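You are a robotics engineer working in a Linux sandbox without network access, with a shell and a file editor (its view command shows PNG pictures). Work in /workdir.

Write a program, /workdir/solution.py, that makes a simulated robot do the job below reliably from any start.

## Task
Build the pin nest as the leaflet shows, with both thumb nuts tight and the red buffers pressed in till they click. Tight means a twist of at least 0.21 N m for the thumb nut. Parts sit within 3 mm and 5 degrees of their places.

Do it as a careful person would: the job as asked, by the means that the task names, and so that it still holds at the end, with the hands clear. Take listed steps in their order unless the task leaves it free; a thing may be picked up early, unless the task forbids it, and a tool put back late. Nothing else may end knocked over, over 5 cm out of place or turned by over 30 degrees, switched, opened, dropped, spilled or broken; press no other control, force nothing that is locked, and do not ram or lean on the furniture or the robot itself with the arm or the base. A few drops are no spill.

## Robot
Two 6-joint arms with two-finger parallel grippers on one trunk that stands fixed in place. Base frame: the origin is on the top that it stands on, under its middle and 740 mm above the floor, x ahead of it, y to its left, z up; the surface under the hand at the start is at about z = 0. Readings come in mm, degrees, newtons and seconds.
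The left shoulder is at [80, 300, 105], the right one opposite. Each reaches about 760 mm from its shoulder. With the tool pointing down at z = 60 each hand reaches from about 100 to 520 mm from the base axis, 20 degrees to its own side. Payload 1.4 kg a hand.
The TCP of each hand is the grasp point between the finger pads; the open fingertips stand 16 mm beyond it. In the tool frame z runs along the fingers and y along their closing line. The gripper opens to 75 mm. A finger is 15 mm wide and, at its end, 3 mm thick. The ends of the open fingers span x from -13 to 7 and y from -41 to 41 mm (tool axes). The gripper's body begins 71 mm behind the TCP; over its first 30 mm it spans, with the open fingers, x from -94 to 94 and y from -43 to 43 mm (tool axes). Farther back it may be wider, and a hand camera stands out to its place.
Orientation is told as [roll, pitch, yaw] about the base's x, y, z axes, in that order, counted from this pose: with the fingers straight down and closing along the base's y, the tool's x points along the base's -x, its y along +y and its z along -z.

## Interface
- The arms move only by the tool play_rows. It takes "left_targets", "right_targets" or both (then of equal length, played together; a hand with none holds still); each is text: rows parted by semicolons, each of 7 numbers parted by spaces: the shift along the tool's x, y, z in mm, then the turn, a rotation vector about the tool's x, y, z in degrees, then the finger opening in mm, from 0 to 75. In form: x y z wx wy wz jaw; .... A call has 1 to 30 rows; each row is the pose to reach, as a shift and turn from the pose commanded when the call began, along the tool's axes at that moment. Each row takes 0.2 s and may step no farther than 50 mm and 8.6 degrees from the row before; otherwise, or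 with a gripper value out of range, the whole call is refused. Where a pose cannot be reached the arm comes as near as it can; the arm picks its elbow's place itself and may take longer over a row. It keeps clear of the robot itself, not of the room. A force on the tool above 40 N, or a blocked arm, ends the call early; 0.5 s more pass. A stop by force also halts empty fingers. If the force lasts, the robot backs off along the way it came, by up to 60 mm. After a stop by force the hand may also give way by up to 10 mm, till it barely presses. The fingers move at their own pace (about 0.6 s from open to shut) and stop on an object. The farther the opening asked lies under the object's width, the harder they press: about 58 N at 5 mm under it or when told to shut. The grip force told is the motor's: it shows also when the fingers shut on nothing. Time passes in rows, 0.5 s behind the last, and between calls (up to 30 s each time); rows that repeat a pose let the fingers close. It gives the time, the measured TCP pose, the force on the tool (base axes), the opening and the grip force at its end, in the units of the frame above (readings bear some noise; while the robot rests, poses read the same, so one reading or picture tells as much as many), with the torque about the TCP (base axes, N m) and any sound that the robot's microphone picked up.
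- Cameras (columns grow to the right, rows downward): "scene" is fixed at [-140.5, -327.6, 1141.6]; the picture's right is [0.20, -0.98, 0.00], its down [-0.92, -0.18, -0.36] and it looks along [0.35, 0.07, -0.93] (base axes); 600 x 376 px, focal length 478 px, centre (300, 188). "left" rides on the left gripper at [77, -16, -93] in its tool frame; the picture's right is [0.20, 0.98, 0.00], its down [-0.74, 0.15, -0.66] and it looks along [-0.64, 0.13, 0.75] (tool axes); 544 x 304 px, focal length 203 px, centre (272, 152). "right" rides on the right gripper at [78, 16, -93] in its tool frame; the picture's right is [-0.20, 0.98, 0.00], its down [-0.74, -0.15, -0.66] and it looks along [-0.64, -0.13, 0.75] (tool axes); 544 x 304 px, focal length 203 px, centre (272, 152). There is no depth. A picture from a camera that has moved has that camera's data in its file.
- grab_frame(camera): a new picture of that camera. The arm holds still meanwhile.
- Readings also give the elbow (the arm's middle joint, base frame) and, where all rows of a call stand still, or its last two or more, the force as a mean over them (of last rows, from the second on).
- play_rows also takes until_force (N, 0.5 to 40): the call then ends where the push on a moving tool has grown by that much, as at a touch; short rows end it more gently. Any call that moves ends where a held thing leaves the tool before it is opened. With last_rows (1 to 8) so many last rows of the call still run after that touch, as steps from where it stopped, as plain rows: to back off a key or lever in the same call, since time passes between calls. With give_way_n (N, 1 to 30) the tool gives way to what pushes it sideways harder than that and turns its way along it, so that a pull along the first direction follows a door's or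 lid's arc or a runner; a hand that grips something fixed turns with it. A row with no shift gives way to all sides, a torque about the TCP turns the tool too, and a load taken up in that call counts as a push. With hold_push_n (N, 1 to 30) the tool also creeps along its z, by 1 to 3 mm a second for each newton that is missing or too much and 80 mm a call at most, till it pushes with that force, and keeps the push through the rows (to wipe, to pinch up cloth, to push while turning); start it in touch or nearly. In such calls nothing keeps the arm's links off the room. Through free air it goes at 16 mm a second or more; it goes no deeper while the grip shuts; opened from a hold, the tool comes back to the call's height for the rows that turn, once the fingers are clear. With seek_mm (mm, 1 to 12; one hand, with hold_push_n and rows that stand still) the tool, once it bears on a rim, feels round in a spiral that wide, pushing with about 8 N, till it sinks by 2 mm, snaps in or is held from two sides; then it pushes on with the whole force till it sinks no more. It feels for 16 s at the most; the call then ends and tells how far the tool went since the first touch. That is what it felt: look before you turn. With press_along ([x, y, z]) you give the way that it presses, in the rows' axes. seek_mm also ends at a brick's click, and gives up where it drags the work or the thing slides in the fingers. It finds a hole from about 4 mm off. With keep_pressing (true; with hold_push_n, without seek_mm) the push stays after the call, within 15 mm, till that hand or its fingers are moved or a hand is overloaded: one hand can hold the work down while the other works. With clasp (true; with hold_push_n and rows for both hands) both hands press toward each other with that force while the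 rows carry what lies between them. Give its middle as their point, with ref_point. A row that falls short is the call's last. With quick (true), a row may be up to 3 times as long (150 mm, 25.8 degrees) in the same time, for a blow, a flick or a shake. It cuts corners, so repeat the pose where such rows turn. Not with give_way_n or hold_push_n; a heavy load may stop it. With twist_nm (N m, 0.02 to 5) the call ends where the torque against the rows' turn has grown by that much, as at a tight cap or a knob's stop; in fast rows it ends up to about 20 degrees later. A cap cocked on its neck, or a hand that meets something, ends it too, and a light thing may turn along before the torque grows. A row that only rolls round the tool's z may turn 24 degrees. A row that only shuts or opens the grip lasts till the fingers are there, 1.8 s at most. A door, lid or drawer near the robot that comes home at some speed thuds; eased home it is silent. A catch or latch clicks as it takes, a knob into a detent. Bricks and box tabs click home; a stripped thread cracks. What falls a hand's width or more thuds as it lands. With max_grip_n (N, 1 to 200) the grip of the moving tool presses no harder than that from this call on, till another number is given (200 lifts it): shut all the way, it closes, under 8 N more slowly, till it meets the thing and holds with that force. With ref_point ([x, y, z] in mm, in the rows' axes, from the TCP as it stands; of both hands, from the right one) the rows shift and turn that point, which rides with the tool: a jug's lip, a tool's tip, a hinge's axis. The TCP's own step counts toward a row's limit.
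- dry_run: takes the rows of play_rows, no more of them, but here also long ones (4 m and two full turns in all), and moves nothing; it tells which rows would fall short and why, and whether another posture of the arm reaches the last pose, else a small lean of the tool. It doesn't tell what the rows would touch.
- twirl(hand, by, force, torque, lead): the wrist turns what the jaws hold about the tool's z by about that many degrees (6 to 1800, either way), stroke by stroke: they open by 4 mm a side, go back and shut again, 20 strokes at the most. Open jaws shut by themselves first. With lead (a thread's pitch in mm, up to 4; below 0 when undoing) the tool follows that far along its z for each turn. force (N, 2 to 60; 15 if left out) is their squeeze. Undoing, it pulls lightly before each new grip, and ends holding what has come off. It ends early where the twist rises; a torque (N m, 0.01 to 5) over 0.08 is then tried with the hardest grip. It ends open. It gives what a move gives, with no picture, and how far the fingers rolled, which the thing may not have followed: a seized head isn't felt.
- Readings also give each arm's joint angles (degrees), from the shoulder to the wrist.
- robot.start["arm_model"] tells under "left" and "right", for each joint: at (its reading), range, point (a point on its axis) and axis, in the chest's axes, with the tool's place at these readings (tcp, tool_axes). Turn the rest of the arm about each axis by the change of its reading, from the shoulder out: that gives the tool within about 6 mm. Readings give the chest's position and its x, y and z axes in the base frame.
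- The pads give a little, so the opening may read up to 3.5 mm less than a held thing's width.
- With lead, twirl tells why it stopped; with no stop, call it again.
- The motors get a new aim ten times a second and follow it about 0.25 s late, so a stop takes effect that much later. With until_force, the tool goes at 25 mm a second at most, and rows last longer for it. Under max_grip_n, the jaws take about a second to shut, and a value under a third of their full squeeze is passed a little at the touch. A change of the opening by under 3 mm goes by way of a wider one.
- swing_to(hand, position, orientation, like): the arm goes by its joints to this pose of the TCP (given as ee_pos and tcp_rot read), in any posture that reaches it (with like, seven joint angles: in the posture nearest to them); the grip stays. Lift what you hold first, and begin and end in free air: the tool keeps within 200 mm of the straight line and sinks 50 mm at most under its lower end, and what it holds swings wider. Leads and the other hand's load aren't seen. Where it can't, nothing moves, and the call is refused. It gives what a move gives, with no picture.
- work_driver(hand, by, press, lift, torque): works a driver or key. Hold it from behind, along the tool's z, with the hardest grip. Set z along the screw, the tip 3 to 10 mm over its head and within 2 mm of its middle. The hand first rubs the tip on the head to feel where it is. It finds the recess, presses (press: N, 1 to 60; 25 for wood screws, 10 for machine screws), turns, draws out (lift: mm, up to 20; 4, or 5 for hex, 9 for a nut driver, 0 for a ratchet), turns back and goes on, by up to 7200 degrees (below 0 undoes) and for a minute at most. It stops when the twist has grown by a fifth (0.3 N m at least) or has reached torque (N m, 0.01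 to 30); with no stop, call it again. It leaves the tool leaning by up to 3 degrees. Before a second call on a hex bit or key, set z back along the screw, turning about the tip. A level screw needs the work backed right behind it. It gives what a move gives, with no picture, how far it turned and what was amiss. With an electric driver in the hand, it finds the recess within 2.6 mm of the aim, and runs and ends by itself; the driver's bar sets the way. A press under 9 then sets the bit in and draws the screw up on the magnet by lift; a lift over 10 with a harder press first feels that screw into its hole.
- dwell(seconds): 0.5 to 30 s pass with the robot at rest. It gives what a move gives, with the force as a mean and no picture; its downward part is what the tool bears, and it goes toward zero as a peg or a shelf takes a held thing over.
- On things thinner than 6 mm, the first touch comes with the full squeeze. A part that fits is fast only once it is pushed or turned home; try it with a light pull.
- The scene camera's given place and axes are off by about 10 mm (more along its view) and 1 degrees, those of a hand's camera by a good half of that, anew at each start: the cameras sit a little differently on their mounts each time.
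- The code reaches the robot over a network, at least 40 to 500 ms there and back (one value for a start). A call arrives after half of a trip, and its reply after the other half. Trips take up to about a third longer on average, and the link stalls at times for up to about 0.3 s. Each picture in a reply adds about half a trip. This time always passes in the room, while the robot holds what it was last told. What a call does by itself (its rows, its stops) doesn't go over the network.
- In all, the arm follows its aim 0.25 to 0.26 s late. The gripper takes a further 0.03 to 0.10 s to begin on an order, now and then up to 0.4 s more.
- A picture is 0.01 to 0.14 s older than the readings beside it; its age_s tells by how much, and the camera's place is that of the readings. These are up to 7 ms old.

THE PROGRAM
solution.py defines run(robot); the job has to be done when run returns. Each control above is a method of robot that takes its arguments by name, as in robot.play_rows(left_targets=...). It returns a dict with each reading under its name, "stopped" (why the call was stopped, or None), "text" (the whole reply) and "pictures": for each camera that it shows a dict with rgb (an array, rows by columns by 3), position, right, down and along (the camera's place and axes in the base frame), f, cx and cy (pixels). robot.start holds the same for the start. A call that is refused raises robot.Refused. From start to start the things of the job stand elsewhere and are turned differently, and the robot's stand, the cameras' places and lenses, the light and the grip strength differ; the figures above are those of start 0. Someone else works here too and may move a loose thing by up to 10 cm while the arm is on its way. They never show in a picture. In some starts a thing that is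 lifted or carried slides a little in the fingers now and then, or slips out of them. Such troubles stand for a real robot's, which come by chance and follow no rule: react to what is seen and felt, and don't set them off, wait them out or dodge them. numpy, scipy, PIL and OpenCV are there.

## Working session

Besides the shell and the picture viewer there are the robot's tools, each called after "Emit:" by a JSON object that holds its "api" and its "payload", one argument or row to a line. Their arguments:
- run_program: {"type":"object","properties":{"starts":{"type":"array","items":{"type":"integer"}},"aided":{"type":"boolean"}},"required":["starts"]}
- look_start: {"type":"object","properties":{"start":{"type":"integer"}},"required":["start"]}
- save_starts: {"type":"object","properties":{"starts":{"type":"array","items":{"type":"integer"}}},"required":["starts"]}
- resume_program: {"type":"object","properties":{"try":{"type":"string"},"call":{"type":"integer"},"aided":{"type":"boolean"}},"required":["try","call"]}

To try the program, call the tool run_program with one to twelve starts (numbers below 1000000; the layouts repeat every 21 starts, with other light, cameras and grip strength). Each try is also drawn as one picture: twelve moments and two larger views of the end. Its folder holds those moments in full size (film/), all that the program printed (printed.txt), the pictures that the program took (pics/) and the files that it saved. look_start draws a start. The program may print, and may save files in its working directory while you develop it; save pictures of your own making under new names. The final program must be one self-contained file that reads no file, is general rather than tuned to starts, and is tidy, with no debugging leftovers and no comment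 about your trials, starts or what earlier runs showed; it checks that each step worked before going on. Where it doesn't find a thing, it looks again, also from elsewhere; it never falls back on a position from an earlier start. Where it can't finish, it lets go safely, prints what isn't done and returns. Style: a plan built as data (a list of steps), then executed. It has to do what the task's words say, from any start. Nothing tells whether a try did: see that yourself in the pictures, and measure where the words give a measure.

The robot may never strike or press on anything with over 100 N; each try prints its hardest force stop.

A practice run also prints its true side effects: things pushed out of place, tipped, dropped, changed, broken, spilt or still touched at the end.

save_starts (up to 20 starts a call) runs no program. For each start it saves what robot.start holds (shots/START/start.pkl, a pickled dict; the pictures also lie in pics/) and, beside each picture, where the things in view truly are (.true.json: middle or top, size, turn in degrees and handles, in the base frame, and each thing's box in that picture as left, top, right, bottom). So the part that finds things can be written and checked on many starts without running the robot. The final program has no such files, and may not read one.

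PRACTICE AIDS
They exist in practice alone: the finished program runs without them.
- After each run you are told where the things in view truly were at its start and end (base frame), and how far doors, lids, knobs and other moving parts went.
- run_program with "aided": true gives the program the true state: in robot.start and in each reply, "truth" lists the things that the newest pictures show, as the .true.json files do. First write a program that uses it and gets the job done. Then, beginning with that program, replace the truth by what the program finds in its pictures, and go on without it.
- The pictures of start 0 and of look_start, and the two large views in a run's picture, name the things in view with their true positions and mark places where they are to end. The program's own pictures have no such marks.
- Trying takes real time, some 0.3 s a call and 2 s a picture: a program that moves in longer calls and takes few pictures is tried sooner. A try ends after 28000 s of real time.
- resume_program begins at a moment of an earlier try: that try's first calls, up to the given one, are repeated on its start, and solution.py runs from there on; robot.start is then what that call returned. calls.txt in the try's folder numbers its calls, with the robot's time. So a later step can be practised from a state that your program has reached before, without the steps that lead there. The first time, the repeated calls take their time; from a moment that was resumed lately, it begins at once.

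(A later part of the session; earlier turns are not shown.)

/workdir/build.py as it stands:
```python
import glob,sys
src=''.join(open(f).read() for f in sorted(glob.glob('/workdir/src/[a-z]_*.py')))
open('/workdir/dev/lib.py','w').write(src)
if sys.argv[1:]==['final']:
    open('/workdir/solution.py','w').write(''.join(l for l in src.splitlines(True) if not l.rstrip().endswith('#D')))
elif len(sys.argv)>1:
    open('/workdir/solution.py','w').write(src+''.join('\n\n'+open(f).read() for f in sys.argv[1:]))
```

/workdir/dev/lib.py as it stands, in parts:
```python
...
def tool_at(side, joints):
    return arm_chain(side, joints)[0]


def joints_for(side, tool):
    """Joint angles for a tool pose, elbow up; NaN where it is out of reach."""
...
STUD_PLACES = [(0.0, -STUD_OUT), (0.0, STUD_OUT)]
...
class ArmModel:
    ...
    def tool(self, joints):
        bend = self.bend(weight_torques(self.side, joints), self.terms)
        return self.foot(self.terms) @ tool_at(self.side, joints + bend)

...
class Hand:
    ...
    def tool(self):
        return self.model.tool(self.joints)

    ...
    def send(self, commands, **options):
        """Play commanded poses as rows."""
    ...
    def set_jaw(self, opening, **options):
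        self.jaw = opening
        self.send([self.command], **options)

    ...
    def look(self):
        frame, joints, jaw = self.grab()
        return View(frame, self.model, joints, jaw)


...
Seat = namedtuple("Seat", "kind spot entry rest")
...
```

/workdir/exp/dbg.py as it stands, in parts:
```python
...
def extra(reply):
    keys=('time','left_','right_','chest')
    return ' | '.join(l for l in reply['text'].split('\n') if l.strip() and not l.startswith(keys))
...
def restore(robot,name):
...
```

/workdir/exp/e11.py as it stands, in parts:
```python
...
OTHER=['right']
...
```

```bash
cd /workdir; cat src/e_*.py src/f_*.py
```

```text
# ---------------------------------------------------------------- finding things

KEEPER_REST = 16.0
PLATES = {"base": BASE, "keeper": KEEPER, "holder": HOLDER}
ROUGH_VIEW_DOUBT = spread(12, 12, 8, 3, 3, 3)


class Grid:
    """Square cells over the part of the table that the hands can reach."""
    CORNER, SIZE = np.array([-120.0, -920.0]), np.array([800, 1840])

    def __init__(self, cell):
        self.cell = cell
        self.shape = tuple(self.SIZE // cell)
        self.points = self.place(np.stack(np.indices(self.shape), -1))

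    def place(self, cells):
        flat = self.CORNER + np.asarray(cells) * self.cell
        return np.concatenate([flat, 0 * flat[..., :1]], -1)

    def cells(self, points):
        cells = ((points[..., :2] - self.CORNER) / self.cell + 0.5).astype(int).clip(0, np.array(self.shape) - 1)
        return cells[..., 0], cells[..., 1]

    def seen_by(self, picture, height, slant=1.7):
        """A window of cells under a picture, the tint shown for each at this height, and where one is shown."""
        span = slant * picture.eye[2]
        (x0, x1), (y0, y1) = self.cells(picture.eye + [[-span], [span]])
        window = np.s_[x0:x1 + 1, y0:y1 + 1]
        points = (self.points + height * UP)[window]
        pixels = picture.project(points).clip(-10, 1000)
        return window, sample(picture.tint, pixels), picture.shows(pixels) & (length((points - picture.eye)[..., :2]) < span)


COARSE, FINE = Grid(5), Grid(2)


def plate_guess(view, shape):
    """Where a plate's footprint best matches what is not wood in one view."""
    rest = KEEPER_REST * (shape is KEEPER)
    window, tint, shown = COARSE.seen_by(view, rest + shape.height / 2)
    likeness = (-0.8 - tint[..., 0]).clip(0, 0.5) * 2 if shape is KEEPER else unlike_wood(tint) * (tint[..., 0] > -1)
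    evidence = np.zeros(COARSE.shape, np.float32)
    evidence[window] = shown * (2 * likeness - 1)
    patch = np.stack(np.indices((61, 61)) - 30, -1) * COARSE.cell
    best = (0, None)
    for yaw in range(-90, 90, 6):
        depth = shape.section.distance(*np.moveaxis(patch @ rot_z(yaw)[:2, :2], -1, 0))
        inner, outer = depth < -2, (depth > 5) & (depth < 20)
        match = cv2.filter2D(evidence, -1, (inner / inner.sum() - outer / outer.sum()) / 2, borderType=cv2.BORDER_CONSTANT)
        if match.max() > best[0]:
            best = match.max(), pose(COARSE.place(np.unravel_index(match.argmax(), match.shape)) + rest * UP, rot_z(yaw))
    return best


def spot_plate(view, shape):
    """Find a plate in a view whose camera pose is only roughly known."""
    match, guess = plate_guess(view, shape)
    if match < 0.5:
        return None
    doubt = view.doubt_at(guess[:3, 3], ROUGH_VIEW_DOUBT) + spread(10, 10, 1, 0.1, 0.1, 5)
    fit = fit_outline([view], shape, guess, doubt, (10, 8, 6, 4, 3, 2, 2))
    return fit if fit.score > 0.62 and fit.seen > 0.5 else None


def turned_like(place, other, period):
    """The same pose of a symmetric plate, taken at the turn nearest to another one."""
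    turn = heading(other[:, 0]) - heading(place[:, 0])
    return place @ pose(axes=rot_z(period * round(turn / period)))


def find_plates(views):
    """The plates that the views show, and the sightings that agree on them."""
    plates, sightings = {}, []
    for kind, shape in PLATES.items():
        fits = [(view, fit) for view in views if (fit := spot_plate(view, shape))]
        if not fits:
            continue
        groups = [[pair for pair in fits if length((pair[1].pose - fit.pose)[:3, 3]) < 70] for _, fit in fits]
        group = max(groups, key=lambda group: sum(fit.score - 0.5 for _, fit in group))
        plates[kind] = Thing(kind, shape, max((fit for _, fit in group), key=lambda fit: fit.score * fit.seen).pose)
        for view, fit in group:
            place = turned_like(fit.pose, plates[kind].pose, 90 if shape is HOLDER else 180)
            sightings.append(view.sighting(plates[kind], fit._replace(pose=place)))
    return plates, sightings


def sightings_of(things, views, others, slack):
    """Sightings of known things in views whose poses are good to about `slack` times the usual doubt."""
    found = []
    for view, thing in itertools.product(views, things):
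        rest = [other for other in others if other is not thing]
        if length(thing.place - view.eye) > 700 or view.outline(thing.shape, thing.pose, rest)[3] < 0.35:
            continue
        reaches = (6, 4, 3, 2, 2) if slack > 1 else (3, 2, 2)
        fit = fit_outline([view], thing.shape, thing.pose, view.doubt_at(thing.place) * (2 * slack) ** 2, reaches, rest)
        if fit.score > 0.55:
            found.append(view.sighting(thing, fit))
    return found


def resting(shape, lean):
    """The pose of a part that leans by this much, touches the table and has its middle over the origin."""
    centred = pose(axes=rot_y(lean)) @ pose((0, 0, -shape.height / 2))
    return raised(centred, -out_of(centred, shape.skin)[:, 2].min())


def ramp(values, none, full):
    return np.clip((values - none) / (full - none), 0, 1)


Kind = namedtuple("Kind", "shape count colour colour_heights leans")
KINDS = {
    "brass pin": Kind(PIN, 1, lambda t: ramp(t[..., 0], 1.3, 1.7) * ramp(t[..., 1], -0.12, -0.05),
                      (30, 40, 50), (0, 99)),
    "steel pin": Kind(PIN, 6, lambda t: ramp(t[..., 0], 0.95, 0.65) * ramp(t[..., 0], -0.7, -0.3),
                      (45, 58, 68), (0, 99)),
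    "sleeve": Kind(SLEEVE, 2, lambda t: ramp(t[..., 0], 0.8, 0.5) * ramp(t[..., 2], -0.5, -0.1),
                   (12,), (0, 90)),
    "nut": Kind(NUT, 2, lambda t: ramp(t[..., 0], 0.9, 0.6) * ramp(t[..., 2], 0.1, -0.25),
                (14,), (0, 180, 90)),
    "buffer": Kind(BUFFER, 2, lambda t: ramp(t[..., 0], 0.8, 1.2) * ramp(t[..., 1], -0.12, -0.25),
                   (20, 26), (0, 94, 180)),
}


def robot_parts():
    feet = [pose(arm_foot(side) * [1, 1, 0]) for side in SIDES.values()]
    return ([Thing("mounting plate", MOUNTING_PLATE, foot) for foot in feet]
            + [Thing("arm", ARM_FOOT, foot) for foot in feet] + [Thing("mast", MAST, pose())])


def floor_under(points, things):
    """Height of the table, or of a plate among the things, under each point."""
    floor = np.zeros(points.shape[:-1])
    for thing in things:
        if thing.shape in (BASE, HOLDER, MOUNTING_PLATE):
            x, y, _ = np.moveaxis(into(thing.pose, points), -1, 0)
            on_it = (np.abs(x) < thing.shape.outline[:, 0].max()) & (np.abs(y) < thing.shape.outline[:, 1].max())
            floor[on_it] = thing.shape.height
    return floor


def fused(views, feature, heights):
    """Mean over the views of a feature of the tint that they show for each cell, and how many show it."""
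    total, count = np.zeros(FINE.shape), np.zeros(FINE.shape)
    for view in views:
        window, tint, shown = FINE.seen_by(view, heights)
        total[window] += feature(tint) * shown
        count[window] += shown
    return total / np.maximum(count, 1), count


def blurred(cells, radius):
    return cv2.GaussianBlur(cells.astype(np.float32), (0, 0), radius / FINE.cell)


def near_views(views, point, most=7):
    inside = [view for view in views if np.all(np.abs(view.project(point) - view.centre) < view.centre + 40)]
    return sorted(inside, key=lambda view: length(view.eye - point) + 200 * (not view.shows(view.project(point))))[:most]


def upper_mean(scores):
    """Mean of the better part of the scores along the first axis, as some views may be blocked."""
    ranked = -np.sort(-scores, 0)
    weights = np.isfinite(ranked) * np.exp(-np.arange(len(ranked)) / 3).reshape(-1, *[1] * (ranked.ndim - 1))
    return np.nansum(ranked * weights, 0) / (weights.sum(0) + 0.1)


def sweep(views, shape, rests, points, most):
    """The best poses of a shape, tried in each of its resting poses at each of the points."""
    scores, postures = np.zeros(len(points)), np.zeros(len(points), int)
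    tiles = points[:, :2] // 80 @ [1000, 1]
    for tile in np.unique(tiles):
        members = np.flatnonzero(tiles == tile)
        centre = points[members].mean(0)
        chosen = near_views(views, centre, 7 if len(rests) == 1 else 4)
        if chosen:
            tried = upper_mean(np.array([[view.shifted_scores(shape, pose(centre) @ rest, points[members] - centre)
                                          for rest in rests] for view in chosen]))
            scores[members], postures[members] = tried.max(0), tried.argmax(0)
    found = []
    while len(found) < most and scores.max(initial=0) > 0.25:
        best = scores.argmax()
        found.append(pose(points[best]) @ rests[postures[best]])
        scores[length(points - points[best]) < 0.7 * shape.radius] = 0
    return found


def resting_doubt(place, shift):
    """Covariance for a part that rests on something and may be `shift` off."""
    if abs(place[2, 2]) > 0.95:
        return spread(shift, shift, 0.7, 0.3, 0.3, 0.3)
    return spread(shift, shift, 2.5, 4, 4, 8)


def colour_match(view, kind, place):
    """How much of the part's surface has its colour in a view."""
    shape = kind.shape
    radii = 0.7 * np.interp(kind.colour_heights, shape.profile[:, 1], shape.profile[:, 0])
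    spots = np.vstack([ring_points((0, 0, z), radius, 9)[:, :3] for z, radius in zip(kind.colour_heights, radii)])
    pixels = view.project(out_of(place, spots))
    shown = view.shows(pixels)
    return kind.colour(sample(view.tint, pixels[None])[0])[shown].mean() if shown.any() else 0.0


def wood_around(view, shape, place):
    """How much of the ground round a part is bare table in a view."""
    pixels = view.project(ring_points(out_of(place, shape.height / 2 * UP) * [1, 1, 0], shape.radius + 8, 6)[:, :3])
    return np.mean(1 - unlike_wood(sample(view.tint, pixels[None])))


def judge(views, kind, place, others):
    """How surely the views show a part at this pose, from 0 to 1."""
    on_table = floor_under(place[:3, 3][None], others)[0] == 0
    scores = [np.nan]
    for view in views:
        fit = fit_outline([view], kind.shape, place, view.doubt_at(place[:3, 3]), (2, 2), others)
        if fit.seen > 0.45:
            ground = ramp(wood_around(view, kind.shape, place), -0.25, 0.25) if on_table else 0.9
            scores.append(fit.score * ground * ramp(colour_match(view, kind, fit.pose), 0.05, 0.6))
    return float(upper_mean(np.array(scores)))


def find_parts(views, wanted, known, region=True):
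    """Look for loose parts in the views: `wanted` tells how many of each kind, `known` what else is there."""
    floor = floor_under(FINE.points, known)
    foreign, count = fused(views, unlike_wood, 12)
    in_reach = np.min([length(FINE.points - arm_foot(side)) for side in SIDES.values()], 0) < 640
    vacant = region & in_reach & (count > 0) & ((blurred(foreign, 20) < 0.7) | (floor > 0))
    vacant[::2, ::2] = vacant[1::2, 1::2] = False
    found = []
    for turn, (name, number) in itertools.product(range(3), wanted.items()):
        kind = KINDS[name]
        number -= sum(thing.kind == name for thing in found)
        if number <= 0 or turn >= len(kind.leans):
            continue
        others, on_its_side = [*known, *found], kind.leans[turn] % 180 > 0
        rests = [pose(axes=rot_z(yaw)) @ resting(kind.shape, kind.leans[turn]) for yaw in range(0, 360, 12 if on_its_side else 360)]
        heights = [kind.shape.radius] if on_its_side else kind.colour_heights
        coloured = blurred(np.mean([fused(views, kind.colour, floor[..., None] + z)[0] for z in heights], 0), 4)
        cells = vacant & (coloured > (0.45 if on_its_side else 0.25))
        points = FINE.points[cells] + floor[cells, None] * UP
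        for other in others:
            points = points[other.distance(points + 9 * UP) > 0.45 * kind.shape.radius]
        candidates = []
        for guess in sweep(views, kind.shape, rests, points, number + 10):
            chosen = near_views(views, guess[:3, 3])
            place = fit_outline(chosen, kind.shape, guess, resting_doubt(guess, 3), (3, 3, 2, 2), others).pose
            candidates.append((judge(chosen, kind, place, others), Thing(name, kind.shape, place)))
        for sureness, thing in sorted(candidates, key=lambda candidate: -candidate[0]):
            if number and sureness > 0.55 and all(other.distance(thing.middle) > 4 for other in found):
                found.append(thing)
                number -= 1
    return found


# ---------------------------------------------------------------- what is known of the room

class Trouble(Exception):
    """A step did not work."""


def shape_of(kind):
    return KEEPER if kind == "keeper" else KINDS[kind].shape


class Scene:
    """The things on the table, and a height map of whatever else stands there."""

    def __init__(self, models):
        self.models, self.things, self.sightings = models, robot_parts(), []
        self.base, self.fitted = None, {}
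        self.clutter, self.surveyed = np.zeros(FINE.shape), np.zeros(FINE.shape, bool)

    def named(self, *kinds):
        return [thing for thing in self.things if thing.kind in kinds]

    def loose(self, *kinds):
        return [thing for thing in self.named(*kinds) if thing not in self.fitted.values()]

    def missing(self):
        """How many parts of each kind are not accounted for."""
        return {name: kind.count - len(self.named(name)) for name, kind in KINDS.items() if kind.count > len(self.named(name))}

    def besides(self, *left_out):
        return [thing for thing in self.things if thing not in left_out]

    def calibrate(self, views):
        """Find the plates in the views and calibrate the arms on them; tells whether that worked."""
        plates, sightings = find_plates(views)
        if "base" not in plates or {sighting.view.model for sighting in sightings} != set(self.models):
            return False
        for slack in (3, 1, 0):
            adjust(self.models, sightings)
            for view in views:
                view.camera = nudged(view.model.camera(view.joints), view.error)
            if slack:
                sightings = sightings_of(plates.values(), views, self.things, slack)
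        self.base = base = plates["base"]
        self.things += plates.values()
        ways = [base.pose, base.pose @ pose(axes=rot_z(180))]
        base.pose = max(ways, key=lambda way: sum(fit_outline([s.view], BASE, way, s.view.doubt_at(base.place), (2, 2)).score
                                                  for s in sightings if s.thing is base))
        self.things += [Thing("stud", STUD, base.pose @ pose((*place, BASE.height))) for place in STUD_PLACES]
        if "keeper" in plates:
            self.things.append(Thing("plate rest", PLATE_REST, raised(plates["keeper"].pose, -KEEPER_REST)))
        self.sightings = sightings_of(plates.values(), views, self.things, 1)
        adjust(self.models, self.sightings)
        return True

    def take_stock(self, views, region=True):
        """Forget the loose parts that the views show to be gone, and look for all that are missing."""
        for thing in self.loose(*KINDS):
            chosen, others = near_views(views, thing.place), self.besides(thing)
            if sum(view.outline(thing.shape, thing.pose, others)[3] > 0.6 for view in chosen) > 1:
                place = fit_outline(chosen, thing.shape, thing.pose, resting_doubt(thing.pose, 3), (4, 3, 2, 2), others).pose
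                if judge(chosen, KINDS[thing.kind], place, others) < 0.45 or length(step_between(thing.pose, place)[:2]) > 5:
                    self.things.remove(thing)
        self.things += find_parts(views, self.missing(), self.things, region)

    def map_clutter(self, views):
        """Give a height to all that is neither table nor a known thing: low if it is small, sloping up if large."""
        foreign, count = fused(views, unlike_wood, 12)
        self.surveyed = count > 0
        taken = (foreign > 0.75) & self.surveyed
        for thing in self.things:
            level = FINE.points + thing.middle[2] * UP * (thing.shape.height < 100) + UP
            taken &= thing.distance(level) > 14
        taken = cv2.morphologyEx(taken.astype(np.uint8), cv2.MORPH_OPEN, np.ones((4, 4), np.uint8))
        taken = cv2.morphologyEx(taken, cv2.MORPH_CLOSE, np.ones((9, 9), np.uint8))
        depth = cv2.distanceTransform(taken, cv2.DIST_L2, 5) * FINE.cell
        labels = cv2.connectedComponents(taken)[1]
        large = np.isin(labels, labels[depth > 62])
        swept = np.min([length((FINE.points - arm_foot(side))[..., :2]) for side in SIDES.values()], 0) < 430
        self.clutter = np.where(large, np.minimum(2.9 * depth + 5, np.where(swept, 130, 270)), 30.0 * taken)
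        self.clutter = cv2.dilate(self.clutter, np.ones((3, 3), np.uint8))

    def clearance(self, points, ignore=()):
        """The least distance of the points from the things and the clutter, up to 25 mm."""
        heights = self.clutter[FINE.cells(points)]
        least = np.min(np.where(heights > 0, points[:, 2] - heights, 25), initial=25)
        low, high = points.min(0), points.max(0)
        for thing in self.besides(*ignore):
            middle, span = thing.middle, thing.shape.reach + 25
            if np.all(middle > low - span) and np.all(middle < high + span):
                near = points[np.abs(points - middle).max(1) < span]
                least = np.min(thing.distance(near), initial=least)
        return float(least)

    def free_spots(self, radius, ignore=()):
        """Places on the table with bare wood all round them."""
        spots = np.array(list(itertools.product(range(130, 440, 25), range(-650, 651, 25), [0.0])))
        patch = table_shifts(radius, 12) + 5 * UP
        return [spot for spot in spots if self.surveyed[FINE.cells(spot + patch)].all() and self.clearance(spot + patch, ignore) > 8]
```

```bash
cd /workdir; cat src/h_*.py; cat exp/dbg.py exp/e11.py exp/e6.py exp/e10.py; cat dev/log.sh dev/off.py
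```

```text
# ---------------------------------------------------------------- planning

# How a kind of part is held: its width between the pads, the opening to come down with, how far beyond the TCP
# the pads take it, at what height on the part, how far over that the hand stops to look,
# and at what leans it may be put down, the best first.
Hold = namedtuple("Hold", "width opening depth height hover leans")
HOLDS = {
    PIN: Hold(27, 45, 6, 37.5, 58, (0, 99)),
    SLEEVE: Hold(20, 36, 11, 8, 35, (0, 20, 35)),
    NUT: Hold(28, 42, 11, 9.5, 35, (0, 12, 22, 90, 100)),
    BUFFER: Hold(17.5, 34, 8, 20.5, 40, (0, 94, 115, 130)),
    KEEPER: Hold(34, 50, 10, 4, 40, (0,)),
}
TILTS = (0, 10, -10, 20, -20, 30, 38)
TAB_GRIP = 82.0
PIN_SHOULDER = {1: 47.5, -1: 51.0}
SAFE_HEIGHT = 84.0
RELAY_COST = 120
Stance = namedtuple("Stance", "cost tool")
NO_STANCE = Stance(np.inf, None)


def cheapest(options, default):
    return min((option for option in options if option[0] < np.inf), key=lambda option: option[0], default=default)


def grip_at(shape, tilt, room=50.0, slant=0.0, height=None, yaw=0):
    """The pose of a part in fingers that lean by `tilt` against its axis.

    The fingers take it nearer to their tips where they have little room to the table and come at a slant.
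    """
    hold = HOLDS[shape]
    depth = np.clip(16 - (room - 2.5 - 7 * abs(np.sin(slant * DEG))) / np.cos(slant * DEG), hold.depth, 14.5)
    pads = tool_pose((0, TAB_GRIP * (shape is KEEPER), height or hold.height), yaw, tilt)
    return inverse(pads @ pose((0, 0, -depth)))


def tilt_in(grip):
    """How far the fingers lean against the axis of the part that they hold."""
    return np.arctan2(-grip[0, 2], -grip[2, 2]) / DEG


def grips_for(shape, place=pose()):
    """The ways to take a part that rests in this pose, each after how awkward it is."""
    lean, ways = lean_of(place), (1, -1)
    room = out_of(place, HOLDS[shape].height * UP)[2]
    if shape is KEEPER:
        return [(abs(tilt), grip_at(shape, tilt, room, tilt, yaw=90 * way)) for tilt in TILTS for way in ways]
    if lean < 25:
        return [(abs(tilt) / 2, grip_at(shape, tilt, room, tilt)) for tilt in TILTS]
    if shape is PIN:
        return [(50 - 5 * way + abs(slant) / 2, grip_at(shape, way * (lean - slant), room, slant, PIN_SHOULDER[way]))
                for slant in (0, 12, -12, 24, -24, 36) for way in ways]
    return [(200 - 4 * slant, grip_at(shape, way * (lean - slant), room, slant)) for slant in (42, 38, 32, 20, 0) for way in ways]


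def spun(shape, place):
    """The poses that a part cannot be told from, as far as a hand from above could use them."""
    if shape is KEEPER:
        spins = (0, 180)
    elif abs(place[2, 2]) > 0.9:
        spins = range(0, 360, 15)
    else:
        spins = heading(place[2]) + np.array([0, 180])[:, None] + [0, 12, -12, 24, -24, 34, -34]
    return [place @ pose(axes=rot_z(spin)) for spin in np.ravel(spins)]


def stance_cost(hand, scene, tool, jaw, rise, ignore):
    """How awkward a tool pose and the way up from it are; infinite if they are out of reach or blocked."""
    if tool[2, 2] > -0.5 or length(tool[:3, 3] - arm_foot(hand.side)) > 680:
        return np.inf
    path = [hand.model.joints(raised(tool, height)) for height in (0, rise)]
    room = min(map(joint_room, path))
    if room < 3:
        return np.inf
    points = hand.points(path[0], jaw)
    if points[:, 2].min() < 1:
        return np.inf
    gap = scene.clearance(np.vstack([points + height * UP for height in np.arange(0, rise + 1, 12)]), ignore)
    if gap < 1.0:
        return np.inf
    joints = path[0]
    return 60 / min(gap, 15) + 40 / min(room, 20) + (joints[5] / 40) ** 2 + ((joints[4] - 90) / 15) ** 2 + 60 * tool[2, 1] ** 2


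def best_stance(hand, scene, places, grip, jaw, rise, ignore=()):
    """The least awkward tool pose that has a part in this grip at one of the places."""
    tools = [place @ inverse(grip) for place in places]
    return cheapest((Stance(stance_cost(hand, scene, tool, jaw, rise, ignore), tool) for tool in tools), NO_STANCE)


def taking_stance(hand, scene, thing, place, grip):
    hold = HOLDS[thing.shape]
    return best_stance(hand, scene, spun(thing.shape, place), grip, hold.opening, hold.hover, [thing])


def seat_stance(hand, scene, seat, grip):
    shape = shape_of(seat.kind)
    if shape is NUT and abs(tilt_in(grip)) > 7:
        return NO_STANCE
    places = spun(shape, scene.base.pose @ pose((*seat.spot, seat.rest)))
    return best_stance(hand, scene, places, grip, HOLDS[shape].width + 6, SAFE_HEIGHT - seat.rest, [hand.held])


def ways_on(hands, scene, seat, place):
    """For a part that rests in this pose: each hand and grip, after the effort of getting it to its seat from there."""
    shape, ways = shape_of(seat.kind), []
    for hand in hands:
        swung = min(seat_stance(hand, scene, seat, grip_at(shape, 10)).cost, RELAY_COST) if shape is PIN else None
        for effort, grip in grips_for(shape, place):
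            onward = swung if shape is PIN and lean_of(place) > 25 else seat_stance(hand, scene, seat, grip).cost
            ways.append((effort + min(onward, RELAY_COST), hand, grip))
    return sorted(ways, key=lambda way: way[0])


def choose_part(hands, scene, seat):
    """The hand, the part and the tool pose with which to begin on a seat."""
    best = (np.inf, None, None, None)
    for thing in sorted(scene.loose(seat.kind), key=lambda thing: lean_of(thing.pose)):
        for effort, hand, grip in ways_on(hands, scene, seat, thing.pose):
            effort += 25 * thing.misses
            if effort + 6 < best[0]:
                stance = taking_stance(hand, scene, thing, thing.pose, grip)
                best = cheapest([(effort + stance.cost, hand, thing, stance.tool)], best) if effort + stance.cost < best[0] else best
    if best[0] == np.inf:
        raise Trouble(f"no {seat.kind} is in sight and in reach")
    print("   chose", best[0], best[1].name, best[2].middle, "lean", lean_of(best[2].pose), "tilt", tilt_in(inverse(best[3]) @ best[2].pose))  #D
    return best[1:]


def choose_relay(hand, hands, scene, seat):
    """The tool pose that puts the held part down where it is best taken up again for its seat."""
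    thing = hand.held
    shape, hold = thing.shape, HOLDS[thing.shape]
    spots = scene.free_spots(shape.reach + 10 if shape is KEEPER else 40, [thing])
    for lean in hold.leans:
        rest = resting(shape, lean * np.sign(tilt_in(hand.grip)))
        if abs(abs(tilt_in(hand.grip)) - lean) > 50:
            continue
        options = []
        for effort, taker, grip in ways_on(hands, scene, seat, resting(shape, 0 if lean < 45 else 92))[:3]:
            def stretch(spot):
                return sum((length(spot - arm_foot(one.side)) - 330) ** 2 for one in (hand, taker))
            for spot in sorted(spots, key=stretch)[:45:3]:
                places = [pose(spot, rot_z(yaw)) @ rest for yaw in range(0, 360, 20)]
                giving = best_stance(hand, scene, places, hand.grip, hold.opening, hold.hover, [thing])
                if giving.tool is not None:
                    taking = taking_stance(taker, scene, thing, giving.tool @ hand.grip if lean > 45 else pose(spot), grip)
                    options.append((effort + giving.cost + min(taking.cost, RELAY_COST), giving.tool))
        if options:
            print("   relay", lean, cheapest(options, None)[0], cheapest(options, None)[1][:3, 3])  #D
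            return cheapest(options, None)[1]
    raise Trouble(f"there is no room to put the {thing.kind} down")


def choose_swing(hand, scene, tilt):
    """A tool pose low over bare table, fingers down, from which the hand can also lean by `tilt`."""
    here = hand.tool[:3, 3]
    for spot in sorted(scene.free_spots(40, [hand.held]), key=lambda spot: length(spot - here)):
        def cost(yaw):
            return sum(stance_cost(hand, scene, tool_pose(spot + 68 * UP, yaw, one), 30, 20, [hand.held]) for one in (0, tilt))
        effort, yaw = cheapest([(cost(yaw), yaw) for yaw in range(0, 360, 20)], (np.inf, 0))
        if effort < 30:
            return tool_pose(spot + 68 * UP, yaw)
    raise Trouble("there is no room to swing the pin upright")


def viewpoints(hand, scene, point):
    """Tool poses from which a hand's camera sees a point on the table from different sides."""
    bearing, found = heading(point - arm_foot(hand.side)), []
    for turn in (0, 70, -70):
        tools = [pose(point * [1, 1, 0], rot_z(bearing) @ rot_y(-tilt) @ rot_z(turn) @ FINGERS_DOWN) @ pose((0, 0, -away))
                 for tilt, away in ((0, 115), (15, 120), (-15, 120), (30, 135), (42, 160), (-30, 135))]
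        found += [tool for tool in tools if stance_cost(hand, scene, tool, 75, 0, ()) < 35][:1]
    return found


def cruising(joints):
    return np.array([joints[0], -5, 90, 78, 90, joints[5]])


def find_way(hand, scene, goal):
    """Waypoints in joint angles that take the hand and its load to `goal` clear of everything."""
    load, jaw = hand.load(), max(hand.jaw, hand.opening)

    def gap(path):
        points = np.vstack([hand.points(joints, jaw, load) for joints in path])
        return min(scene.clearance(points, [hand.held]), points[:, 2].min() + 5), points[:, 2].min()

    def column(end):
        lifts = [hand.model.joints(raised(hand.model.tool(end), height)) for height in (25, 50, 75, 100)]
        return [end, *itertools.takewhile(lambda joints: joint_room(joints) > 2, lifts)]

    ups, downs = column(hand.joints), column(goal)
    highs = [top + share * (cruising(top) - top) for top in (ups[-1], downs[-1]) for share in (0.3, 0.6, 1)]
    highs += [np.r_[top[0], PARKED[1:]] for top in (ups[-1], downs[-1])]
    nodes = [*ups, *highs, *downs[::-1]]
    gaps = [gap([node])[0] for node in nodes]
    costs = np.array([[12 + np.max(np.abs(a - b) * [1, 1, 1, 1, 1, 0.8]) for b in nodes] for a in nodes])
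    checked = set()
    while True:
        previous = shortest_path(costs, indices=0, return_predecessors=True)[1]
        if previous[-1] < 0:
            raise Trouble(f"the {hand.name} hand finds no clear way")
        way = [len(nodes) - 1]
        while way[0] != 0:
            way.insert(0, previous[way[0]])
        legs = [leg for leg in zip(way, way[1:]) if leg not in checked]
        if not legs:
            return [nodes[k] for k in way[1:]]
        for a, b in legs:
            checked.add((a, b))
            least, lowest = gap([nodes[a], *hand.between(nodes[a], nodes[b], 16)])
            if b < len(ups) or a >= len(nodes) - len(downs):
                costs[a, b] *= least > min(gaps[0], gaps[-1], 4) - 1.5
            else:
                costs[a, b] = (costs[a, b] + 25 * max(16 - least, 0) + 4 * max(SAFE_HEIGHT + 6 - lowest, 0)) * (least > 3)
import pickle,time,os,io,sys
np.set_printoptions(precision=2,suppress=True,linewidth=190)
TRACE=[0]
def trace(tag,view,shape,fit,guess,others):
    TRACE[0]+=1
    print('   #%d %s score %.2f seen %.2f moved'%(TRACE[0],tag,fit.score,fit.seen),step_between(guess,fit.pose))
    im=cv2.resize(np.ascontiguousarray(view.rgb[...,::-1]),None,fx=2,fy=2,interpolation=cv2.INTER_CUBIC)
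    for u in view.outline(shape,fit.pose,others)[1]: cv2.circle(im,tuple(np.round(u*2+.5).astype(int).tolist()),1,(0,255,0),-1)
    cv2.imwrite('t%03d_%s.jpg'%(TRACE[0],tag),im)
class Spy:
    def __init__(s,robot,n=0): s.r,s.n,s.start,s.Refused,s.truth,s.log=robot,n,robot.start,robot.Refused,None,[]
    def __getattr__(s,name):
        f=getattr(s.r,name)
        def g(**k):
            r=f(**k);s.n+=1;s.last=r
            if name=='grab_frame': s.truth=r.get('truth')
            return r
        return g
def tell(w,kind,near=None):
    for t in w.robot.truth or []:
        if kind in t['name'] and (near is None or length(np.array(t['centre'][:2])-near[:2])<45): print('   truth',t['name'],t['centre'],t['tilt'])
def extra(reply):
    keys=('time','left_','right_','chest')
    return ' | '.join(l for l in reply['text'].split('\n') if l.strip() and not l.startswith(keys))
def shapes(): return {k:v for k,v in globals().items() if isinstance(v,(Turned,Plate))}
def save(w,name):
    ids={id(v):k for k,v in shapes().items()};ids[id(w.robot)]='robot'
    class P(pickle.Pickler):
        def persistent_id(s,o):
            if isinstance(o,View): return ('view',id(o),o.model,o.joints,o.error,o.camera)
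            if isinstance(o,Sighting): return ('tuple','Sighting',*o)
            if isinstance(o,type) and o.__name__ in globals() and globals()[o.__name__] is o: return ('class',o.__name__)
            return ids.get(id(o))
    with open(name,'wb') as f: pickle.dump(w.robot.n,f);P(f).dump(w)
    print('saved',name,'at call',w.robot.n)
def restore(robot,name):
    views={}
    class U(pickle.Unpickler):
        def persistent_load(s,k):
            if k=='robot': return spy
            if isinstance(k,str): return globals()[k]
            if k[0]=='class': return globals()[k[1]]
            if k[0]=='tuple': return globals()[k[1]](*k[2:])
            if k[1] not in views:
                v=views[k[1]]=View.__new__(View);v.model,v.joints,v.error,v.camera=k[2:]
            return views[k[1]]
    with open(name if name[0]=='/' else '/workdir/runs/'+name,'rb') as f:
        spy=Spy(robot,pickle.load(f));return U(f).load()
DUMPS=[0]
def dump(tag,w,views,point):
    DUMPS[0]+=1;save(w,'d%d_%s.pkl'%(DUMPS[0],tag))
    with open('d%d_%s.views'%(DUMPS[0],tag),'wb') as f: pickle.dump((point,[(v.rgb,v.focal,v.model.side,v.joints,v.camera,v.free) for v in views]),f)
def go(w,first=0,last=99,tries=4):
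    import traceback
    for k,step in list(enumerate(PLAN,1))[first:last]:
        for attempt in range(tries):
            print('\n==',step.name,'try',attempt,'t',max(h.reply['time'] for h in w.hands),'call',w.robot.n)
            try:
                if attempt: w.recover(step.seat);save(w,'r%d_%d.pkl'%(k,attempt))
                step.action(w,step.seat);break
            except Trouble as e:
                print('TROUBLE',e);save(w,'x%d_%d.pkl'%(k,attempt))
            except Exception:
                print(traceback.format_exc());save(w,'crash.pkl');return
        else: return
        save(w,'s%d.pkl'%k)
def short(r): return ' | '.join(l for l in r['text'].split('\n') if l.strip() and not l.startswith(('chest',)) and not any(k in l for k in ('elbow','mean force','allow','ee_pos','tcp_rot','joint')) and not l.startswith(OTHER[0]))
OTHER=['right']
def nut_seen(w,seat,thing):
    view=w.hand.look();base=w.see_base(view);others=w.scene.besides(thing);best=None
    for z in (38,41,44,47):
        g=base@pose((*seat.spot,z))
        fit=fit_outline([view],NUT,g,spread(.4,.4,2,.3,.3,.3),(4,3,2,2),others)
        if best is None or fit.score>best.score: best=fit
    trace('nut',view,NUT,best,g,others);print('   nut at',into(base,best.pose[:3,3]),[t for t in w.robot.truth if 'nut' in t['name'] and t['centre'][2]>30]);return best.pose[:3,3]
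def arc(hand,at,a,b,lead,step,**opt):
    n=int(abs(b-a)/step)+1;yaws=np.linspace(a,b,n+1)
    path=[hand.model.joints(tool_pose(at+(21.5+lead*(y-a)/360)*UP,y)) for y in yaws[1:]]
    aims=[hand.aim(e,e-s) for s,e in zip([hand.joints,*path],path)]
    aims=[*hand.between(joints_for(hand.side,hand.command),aims[0],40),*aims[1:],aims[-1],aims[-1]]
    try: hand.send([tool_at(hand.side,q) for q in aims],**opt);st=None
    except Trouble as e: st=str(e)
    print('  arc',round(a),round(b),'err',hand.tool[:3,3]-at-21.5*UP,'lean %.1f'%lean_of(hand.tool@pose(axes=FINGERS_DOWN)),'lag6 %.2f'%(joints_for(hand.side,hand.command)-hand.reading)[5],st,short(hand.reply))
    return st
def run(robot):
    w=restore(robot,'025_start1/n1.pkl');seat=Seat('nut',STUD_PLACES[0],48,38)
    hand=w.hand;thing=hand.held;OTHER[0]='right' if hand.name=='left' else 'left'
    at=thing.place.copy();hand.held=None
    mid=heading(at-arm_foot(hand.side));hi,lo=mid+98,mid-98;yaw=heading(-hand.tool[:3,0])
    for k in range(17):
        hand.set_jaw(0,max_grip_n=15)
        st=arc(hand,at,yaw,lo,1.0,7 if k<2 else 14,twist_nm=0.12,**({} if k<2 else dict(quick=True)))
        save(w,'m%d.pkl'%k)
        if st: nut_seen(w,seat,thing);break
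        hand.set_jaw(37)
        at=at-0.55*UP
        arc(hand,at,lo,hi,0,14,quick=True);yaw=hi
        if k%2==0: at=nut_seen(w,seat,thing)
def run(robot):
    w=Workshop(Spy(robot));w.look_round();save(w,'s0.pkl')
    for t in w.scene.things[5:]: print(t.kind,t.middle.round(),end='; ')
    go(w)
def run(robot):
    w=restore(robot,'023_start1/s9.pkl');go(w,9,tries=1)
#!/bin/bash
grep -v -E "^   (trim|settle|#.*base)" /workdir/runs/$1/printed.txt | cut -c1-${2:-140} | sed 's/ joints allow a turn.*//'
import sys,time
exec(open('/workdir/dev/lib.py').read());exec(open('/workdir/exp/dbg.py').read())
class R: start=None;Refused=Exception
def get(name):
    w=restore(R,name)
    if not hasattr(w,'hand'): w.hand=w.hands[0];w.scene.fitted={}
    for t in w.scene.things:
        if not hasattr(t,'misses'): t.misses=0
    return w
```

```bash
cd /workdir; cat > exp/e12.py <<'EOF'
def run(robot):
    w=restore(robot,'027_start1/m11.pkl');seat=Seat('nut',STUD_PLACES[0],48,38)
    hand=w.hand;OTHER[0]='right' if hand.name=='left' else 'left'
    def show(tag):
        r=hand.reply
        print(tag,'q6 %.2f lag %.2f'%(hand.reading[5],(joints_for(hand.side,hand.command)-hand.reading)[5]),'tq',r[hand.name+'_ft_torque'],'F',r[hand.name+'_force'],'grip',r[hand.name+'_gripper_force'],hand.opening,extra(r),[ (t['centre'],t['yaw']) for t in r.get('truth') or [] if 'nut' in t['name'] and t['centre'][2]>30])
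    print(hand.name,hand.joints,hand.tool[:3,3])
    show('start')
    hand.set_jaw(0,max_grip_n=200);show('gripped')
    q=joints_for(hand.side,hand.command)
    for k in range(16):
        q=q-np.array([0,0,0,0,0,hand.side*(1.0 if k<8 else 2)])
        hand.send([tool_at(hand.side,q)]*3);show('step%d'%k)
    hand.look();print(w.robot.truth)
EOF
sed -n 1,2p exp/e11.py > exp/short.py; python3 build.py exp/dbg.py exp/short.py exp/e12.py; tail -30 runs/027_start1/printed.txt | cut -c1-330; ls runs/027_start1 | head -50
```

```text
  arc -148 48 err [0.55 0.01 1.71] lean 0.3 lag6 0.89 None time: 837.9 | left_force: [3.7, -5.1, 1.6] | left_ft_torque: [0.04, 0.04, -0.03] | left_gripper_width: 37.3 | left_gripper_force: 0.1
  arc 48 -148 err [-0.14  1.76  0.82] lean 0.3 lag6 -0.94 None time: 845.8 | left_force: [3.9, -5.9, 1.3] | left_ft_torque: [-0.17, 0.02, 0.08] | left_gripper_width: 26.6 | left_gripper_force: 15.8
saved m6.pkl at call 473
  arc -148 48 err [-0.15  0.3   0.44] lean 0.3 lag6 0.85 None time: 851.2 | left_force: [5.1, -5.4, 1.2] | left_ft_torque: [0.01, 0.08, -0.06] | left_gripper_width: 36.6 | left_gripper_force: 0.0
   #7 base score 0.81 seen 0.42 moved [-0.23 -1.2   0.28 -0.19 -0.18 -0.32]
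   #8 nut score 0.81 seen 0.94 moved [ 0.08 -0.19 -4.94 -0.05  0.02 -0.  ]
   nut at [  0.06 -95.17  42.06] [{'name': 'thumb nut', 'centre': [310.0, 5.0, 48.0], 'size': [28.0, 28.0, 15.0], 'yaw': -69.0, 'tilt': 0, 'foot_top_z': [41.0, 56.0]}]
  arc 48 -148 err [0.36 1.38 0.66] lean 0.3 lag6 -0.81 None time: 860.6 | left_force: [3.9, -5.5, -0.3] | left_ft_torque: [-0.06, -0.04, 0.06] | left_gripper_width: 27.2 | left_gripper_force: 13.8
saved m7.pkl at call 478
  arc -148 48 err [ 0.29 -0.4   1.99] lean 0.3 lag6 0.66 None time: 865.8 | left_force: [6.1, -6.1, 1.0] | left_ft_torque: [0.01, 0.09, -0.08] | left_gripper_width: 37.2 | left_gripper_force: 0.1
  arc 48 -148 err [0.59 0.65 1.42] lean 0.3 lag6 -1.11 None time: 873.5 | left_force: [5.2, -5.2, 1.6] | left_ft_torque: [-0.2, -0.09, 0.1] | left_gripper_width: 26.7 | left_gripper_force: 16.0
saved m8.pkl at call 482
  arc -148 48 err [-0.8  -0.61  1.76] lean 0.2 lag6 0.62 None time: 878.9 | left_force: [3.6, -5.1, 1.2] | left_ft_torque: [0.01, 0.07, -0.07] | left_gripper_width: 36.7 | left_gripper_force: 0.0
   #9 base score 0.80 seen 0.42 moved [ 0.25 -1.14  0.38 -0.16 -0.2  -0.37]
   #10 nut score 0.82 seen 1.00 moved [ 0.18  0.05 -6.72 -0.07  0.02 -0.  ]
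   nut at [  0.15 -94.93  40.28] [{'name': 'thumb nut', 'centre': [310.0, 5.0, 47.0], 'size': [28.0, 28.0, 15.0], 'yaw': -100.0, 'tilt': 0, 'foot_top_z': [40.0, 55.0]}]
  arc 48 -148 err [-0.19  0.88  2.17] lean 0.5 lag6 -0.94 None time: 887.7 | left_force: [3.9, -4.5, 1.2] | left_ft_torque: [-0.1, -0.01, 0.09] | left_gripper_width: 27.2 | left_gripper_force: 13.6
saved m9.pkl at call 487
  arc -148 48 err [ 0.52 -0.96  2.46] lean 0.6 lag6 0.62 None time: 893.1 | left_force: [5.9, -6.2, 1.2] | left_ft_torque: [0.04, 0.08, -0.07] | left_gripper_width: 37.2 | left_gripper_force: 0.1
  arc 48 -148 err [-0.29  0.71  1.33] lean 0.4 lag6 -0.97 None time: 901.9 | left_force: [4.7, -6.1, 1.2] | left_ft_torque: [-0.08, -0.01, 0.05] | left_gripper_width: 26.7 | left_gripper_force: 14.3
saved m10.pkl at call 491
  arc -148 48 err [ 0.14 -0.68  2.15] lean 0.5 lag6 0.51 None time: 907.2 | left_force: [4.8, -5.6, 0.5] | left_ft_torque: [0.02, 0.09, -0.08] | left_gripper_width: 36.7 | left_gripper_force: 0.1
   #11 base score 0.78 seen 0.42 moved [ 0.64 -1.52  0.72 -0.24 -0.36 -0.35]
   #12 nut score 0.80 seen 0.98 moved [ 0.28 -0.   -7.93 -0.05 -0.   -0.  ]
   nut at [  0.22 -94.97  39.07] [{'name': 'thumb nut', 'centre': [310.0, 5.0, 46.0], 'size': [28.0, 28.0, 15.0], 'yaw': -129.0, 'tilt': 0, 'foot_top_z': [38.0, 53.0]}]
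  arc 48 -148 err [0.   1.07 1.78] lean 0.4 lag6 -0.29 stopped in row 10 (left hand): the torque grew by the amount asked; the commanded pose is now the measured one time: 913.5 | left_force: [-1.0, -0.2, -0.4] | left_ft_torque: [-0.01, 0.04, 0.03] | left_gripper_width: 26.7 | left_gripper_force: 12.3
saved m11.pkl at call 497
   #13 base score 0.75 seen 0.17 moved [ 0.48  0.29  0.75 -0.15 -0.19  0.33]
   #14 nut score 0.83 seen 0.64 moved [ 0.19  0.08 -8.68  0.01  0.02  0.  ]
   nut at [  0.15 -94.9   38.32] [{'name': 'thumb nut', 'centre': [310.0, 5.0, 45.0], 'size': [28.0, 28.0, 15.0], 'yaw': 151.0, 'tilt': 0, 'foot_top_z': [38.0, 53.0]}]
calls.txt
film
film.png
m0.pkl
m1.pkl
m10.pkl
m11.pkl
m2.pkl
m3.pkl
m4.pkl
m5.pkl
m6.pkl
m7.pkl
m8.pkl
m9.pkl
pics
printed.txt
solution.py
t001_base.jpg
t002_nut.jpg
t003_base.jpg
t004_nut.jpg
t005_base.jpg
t006_nut.jpg
t007_base.jpg
t008_nut.jpg
t009_base.jpg
t010_nut.jpg
t011_base.jpg
t012_nut.jpg
t013_base.jpg
t014_nut.jpg
```

Emit:
{"api": "resume_program", "payload": {
  "try": "027_start1",
  "call": 497,
  "aided": true
}}

```text
start 1: the program ran to its end; ended at 934 s after 18 calls; force stops 0; side effects: nest nut is still touched; picture: runs/028_start1/film.png
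truly, at the start (base frame, mm): brass datum pin middle [438.0, 91.0, 35.0], turned 149.0 degrees; steel nest pin middle [118.0, 458.0, 16.0], turned 77.0 degrees; steel nest pin middle [386.0, 397.0, 35.0], turned 125.0 degrees; steel nest pin middle [283.0, 511.0, 16.0], turned 134.0 degrees; steel nest pin middle [513.0, 461.0, 35.0], turned -92.0 degrees; steel nest pin middle [419.0, 221.0, 35.0], turned -15.0 degrees; steel nest pin middle [422.0, 161.0, 35.0], turned -87.0 degrees; keeper plate middle [400.0, -147.0, 20.0], turned -83.0 degrees; spacer sleeve middle [200.0, 93.0, 6.0], turned -18.0 degrees; spacer sleeve middle [231.0, -85.0, 6.0], turned -160.0 degrees; thumb nut middle [228.0, -347.0, 8.0], turned -68.0 degrees; push-in buffer middle [86.0, -96.0, 15.0], turned 108.0 degrees; thumb nut middle [196.0, 149.0, 8.0], turned 92.0 degrees; push-in buffer middle [464.0, 30.0, 15.0], turned -109.0 degrees; plate rest middle [400.0, -147.0, 8.0], turned -83.0 degrees; buffer holder middle [245.0, -235.0, 8.0], turned -90.0 degrees
truly, at the end (base frame, mm): brass datum pin middle [310.0, 100.0, 41.0], turned 119.0 degrees; steel nest pin middle [310.0, 58.0, 41.0], turned -152.0 degrees; steel nest pin middle [310.0, 141.0, 41.0], turned 19.0 degrees; steel nest pin middle [274.0, 79.0, 41.0], turned 51.0 degrees; steel nest pin middle [274.0, 121.0, 41.0], turned -167.0 degrees; steel nest pin middle [346.0, 121.0, 41.0], turned -1.0 degrees; steel nest pin middle [346.0, 79.0, 41.0], turned -133.0 degrees; keeper plate middle [310.0, 100.0, 34.0], turned -90.0 degrees; thumb nut middle [228.0, -347.0, 8.0], turned -68.0 degrees; push-in buffer middle [86.0, -96.0, 15.0], turned 108.0 degrees; thumb nut middle [310.0, 5.0, 45.0], turned 134.0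 degrees; push-in buffer middle [464.0, 30.0, 15.0], turned -109.0 degrees; nest base middle [310.0, 100.0, 24.0], turned -90.0 degrees; plate rest middle [400.0, -147.0, 8.0], turned -83.0 degrees; buffer holder middle [245.0, -235.0, 8.0], turned -90.0 degrees; leaflet middle [593.0, 75.0, 133.0], turned -89.0 degrees
 55.0 26.2 left joints allow a turn about the tool's z of: [100.0, -140.0] [([310.0, 5.0, 45.0], 136.0)]
step15 q6 -14.41 lag -6.18 tq [0.24, -0.5, 0.76] F [-2.9, -3.0, 0.1] grip 55.1 26.2 left joints allow a turn about the tool's z of: [100.0, -140.0] [([310.0, 5.0, 45.0], 134.0)]
[{'name': 'brass datum pin', 'centre': [310.0, 100.0, 41.0], 'size': [36.0, 36.0, 70.0], 'yaw': 119.0, 'tilt': 0, 'foot_top_z': [6.0, 76.0]}, {'name': 'steel nest pin', 'centre': [310.0, 58.0, 41.0], 'size': [36.0, 36.0, 70.0], 'yaw': -152.0, 'tilt': 0, 'foot_top_z': [6.0, 76.0]}, {'name': 'steel nest pin', 'centre': [310.0, 141.0, 41.0], 'size': [36.0, 36.0, 70.0], 'yaw': 19.0, 'tilt': 0, 'foot_top_z': [6.0, 76.0]}, {'name': 'steel nest pin', 'centre': [274.0, 79.0, 41.0], 'size': [36.0, 36.0, 70.0], 'yaw': 51.0, 'tilt': 0, 'foot_top_z': [6.0, 76.0]}, {'name': 'steel nest pin', 'centre': [274.0, 121.0, 41.0], 'size': [36.0, 36.0, 70.0], 'yaw': -167.0, 'tilt': 0, 'foot_top_z': [6.0, 76.0]}, {'name': 'steel nest pin', 'centre': [346.0, 121.0, 41.0], 'size': [36.0, 36.0, 70.0], 'yaw': -1.0, 'tilt': 0, 'foot_top_z': [6.0, 76.0]}, {'name': 'steel nest pin', 'centre': [346.0, 79.0, 41.0], 'size': [36.0, 36.0, 70.0], 'yaw': -133.0, 'tilt': 0, 'foot_top_z': [6.0, 76.0]}, {'name': 'keeper plate', 'centre': [310.0, 100.0, 34.0], 'size': [222.0, 116.0, 8.0], 'yaw': -90.0, 'tilt': 0, 'foot_top_z': [30.0, 38.0]}, {'name': 'thumb nut', 'centre': [228.0, -347.0, 8.0], 'size': [28.0, 28.0, 15.0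], 'yaw': -68.0, 'tilt': 0, 'foot_top_z': [0.0, 15.0]}, {'name': 'push-in buffer', 'centre': [86.0, -96.0, 15.0], 'size': [18.0, 18.0, 29.0], 'yaw': 108.0, 'tilt': 0, 'foot_top_z': [0.0, 29.0]}, {'name': 'thumb nut', 'centre': [310.0, 5.0, 45.0], 'size': [28.0, 28.0, 15.0], 'yaw': 134.0, 'tilt': 0, 'foot_top_z': [38.0, 53.0]}, {'name': 'push-in buffer', 'centre': [464.0, 30.0, 15.0], 'size': [18.0, 18.0, 29.0], 'yaw': -109.0, 'tilt': 0, 'foot_top_z': [0.0, 29.0]}, {'name': 'nest base', 'centre': [310.0, 100.0, 24.0], 'size': [224.0, 126.0, 47.0], 'yaw': -90.0, 'tilt': 0, 'foot_top_z': [0.0, 47.0]}, {'name': 'plate rest', 'centre': [400.0, -147.0, 8.0], 'size': [110.0, 80.0, 16.0], 'yaw': -83.0, 'tilt': 0, 'foot_top_z': [0.0, 16.0]}, {'name': 'buffer holder', 'centre': [245.0, -235.0, 8.0], 'size': [40.0, 96.0, 15.0], 'yaw': -90.0, 'tilt': 0, 'foot_top_z': [0.0, 15.0]}, {'name': 'leaflet', 'centre': [593.0, 75.0, 133.0], 'size': [420.0, 193.0, 265.0], 'yaw': -89.0, 'tilt': 0, 'foot_top_z': [0.0, 265.0]}]
```

```bash
cd /workdir; head -20 runs/028_start1/printed.txt | sed 's/left joints allow.*: \[[-0-9., ]*\] \[(/ [(/' | cut -c1-220
```

```text
left [50.02 36.94 69.41 72.59 91.04  3.6 ] [307.93   4.96  63.5 ]
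start q6 3.70 lag -0.29 tq [-0.01, 0.04, 0.03] F [-1.0, -0.2, -0.4] grip 12.3 26.7  [([310.0, 5.0, 45.0], 151.0)]
gripped q6 3.72 lag -0.31 tq [-0.05, 0.0, 0.03] F [0.4, -0.1, 0.1] grip 53.5 26.1  [([310.0, 5.0, 45.0], 151.0)]
step0 q6 3.60 lag -1.19 tq [0.02, 0.02, 0.17] F [0.6, -0.9, 0.5] grip 53.9 26.1  [([310.0, 5.0, 45.0], 151.0)]
step1 q6 3.27 lag -1.86 tq [0.11, -0.12, 0.28] F [0.4, -2.8, -0.6] grip 53.3 26.1  [([310.0, 5.0, 45.0], 151.0)]
step2 q6 3.00 lag -2.59 tq [0.18, -0.24, 0.33] F [1.2, -3.1, 1.8] grip 53.8 26.1  [([310.0, 5.0, 45.0], 150.0)]
step3 q6 1.83 lag -2.43 tq [0.22, -0.27, 0.3] F [-0.8, -1.0, -0.3] grip 53.8 26.1  [([310.0, 5.0, 45.0], 149.0)]
step4 q6 1.12 lag -2.72 tq [0.21, -0.26, 0.32] F [-0.9, -1.2, -0.9] grip 54.0 26.1  [([310.0, 5.0, 45.0], 149.0)]
step5 q6 0.29 lag -2.89 tq [0.08, -0.28, 0.37] F [-0.6, -0.5, -0.9] grip 53.9 26.1  [([310.0, 5.0, 45.0], 148.0)]
step6 q6 -0.46 lag -3.13 tq [0.22, -0.24, 0.35] F [-1.7, -2.2, 0.2] grip 53.7 26.1  [([310.0, 5.0, 45.0], 147.0)]
step7 q6 -1.50 lag -3.10 tq [0.2, -0.3, 0.45] F [-1.6, -2.2, 0.9] grip 53.4 26.1  [([310.0, 5.0, 45.0], 146.0)]
step8 q6 -3.05 lag -3.55 tq [0.19, -0.28, 0.43] F [-3.4, -0.1, -1.0] grip 54.2 26.1  [([310.0, 5.0, 45.0], 145.0)]
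step9 q6 -4.74 lag -3.86 tq [0.2, -0.32, 0.5] F [-2.5, -0.1, -0.5] grip 53.8 26.1  [([310.0, 5.0, 45.0], 143.0)]
step10 q6 -6.53 lag -4.07 tq [0.25, -0.42, 0.53] F [-4.9, 1.0, -0.1] grip 53.9 26.1  [([310.0, 5.0, 45.0], 142.0)]
step11 q6 -8.02 lag -4.57 tq [0.32, -0.37, 0.58] F [-0.2, -5.0, 1.9] grip 54.2 26.2  [([310.0, 5.0, 45.0], 140.0)]
step12 q6 -9.62 lag -4.98 tq [0.27, -0.47, 0.61] F [-3.9, -1.8, 0.1] grip 54.2 26.2  [([310.0, 5.0, 45.0], 138.0)]
step13 q6 -11.11 lag -5.49 tq [0.27, -0.46, 0.67] F [-2.0, -5.7, 1.0] grip 54.6 26.2  [([310.0, 5.0, 45.0], 137.0)]
step14 q6 -12.86 lag -5.73 tq [0.27, -0.51, 0.72] F [-1.8, -6.8, 1.7] grip 55.0 26.2  [([310.0, 5.0, 45.0], 136.0)]
step15 q6 -14.41 lag -6.18 tq [0.24, -0.5, 0.76] F [-2.9, -3.0, 0.1] grip 55.1 26.2  [([310.0, 5.0, 45.0], 134.0)]
[{'name': 'brass datum pin', 'centre': [310.0, 100.0, 41.0], 'size': [36.0, 36.0, 70.0], 'yaw': 119.0, 'tilt': 0, 'foot_top_z': [6.0, 76.0]}, {'name': 'steel nest pin', 'centre': [310.0, 58.0, 41.0], 'size': [36.0, 36.0,
```

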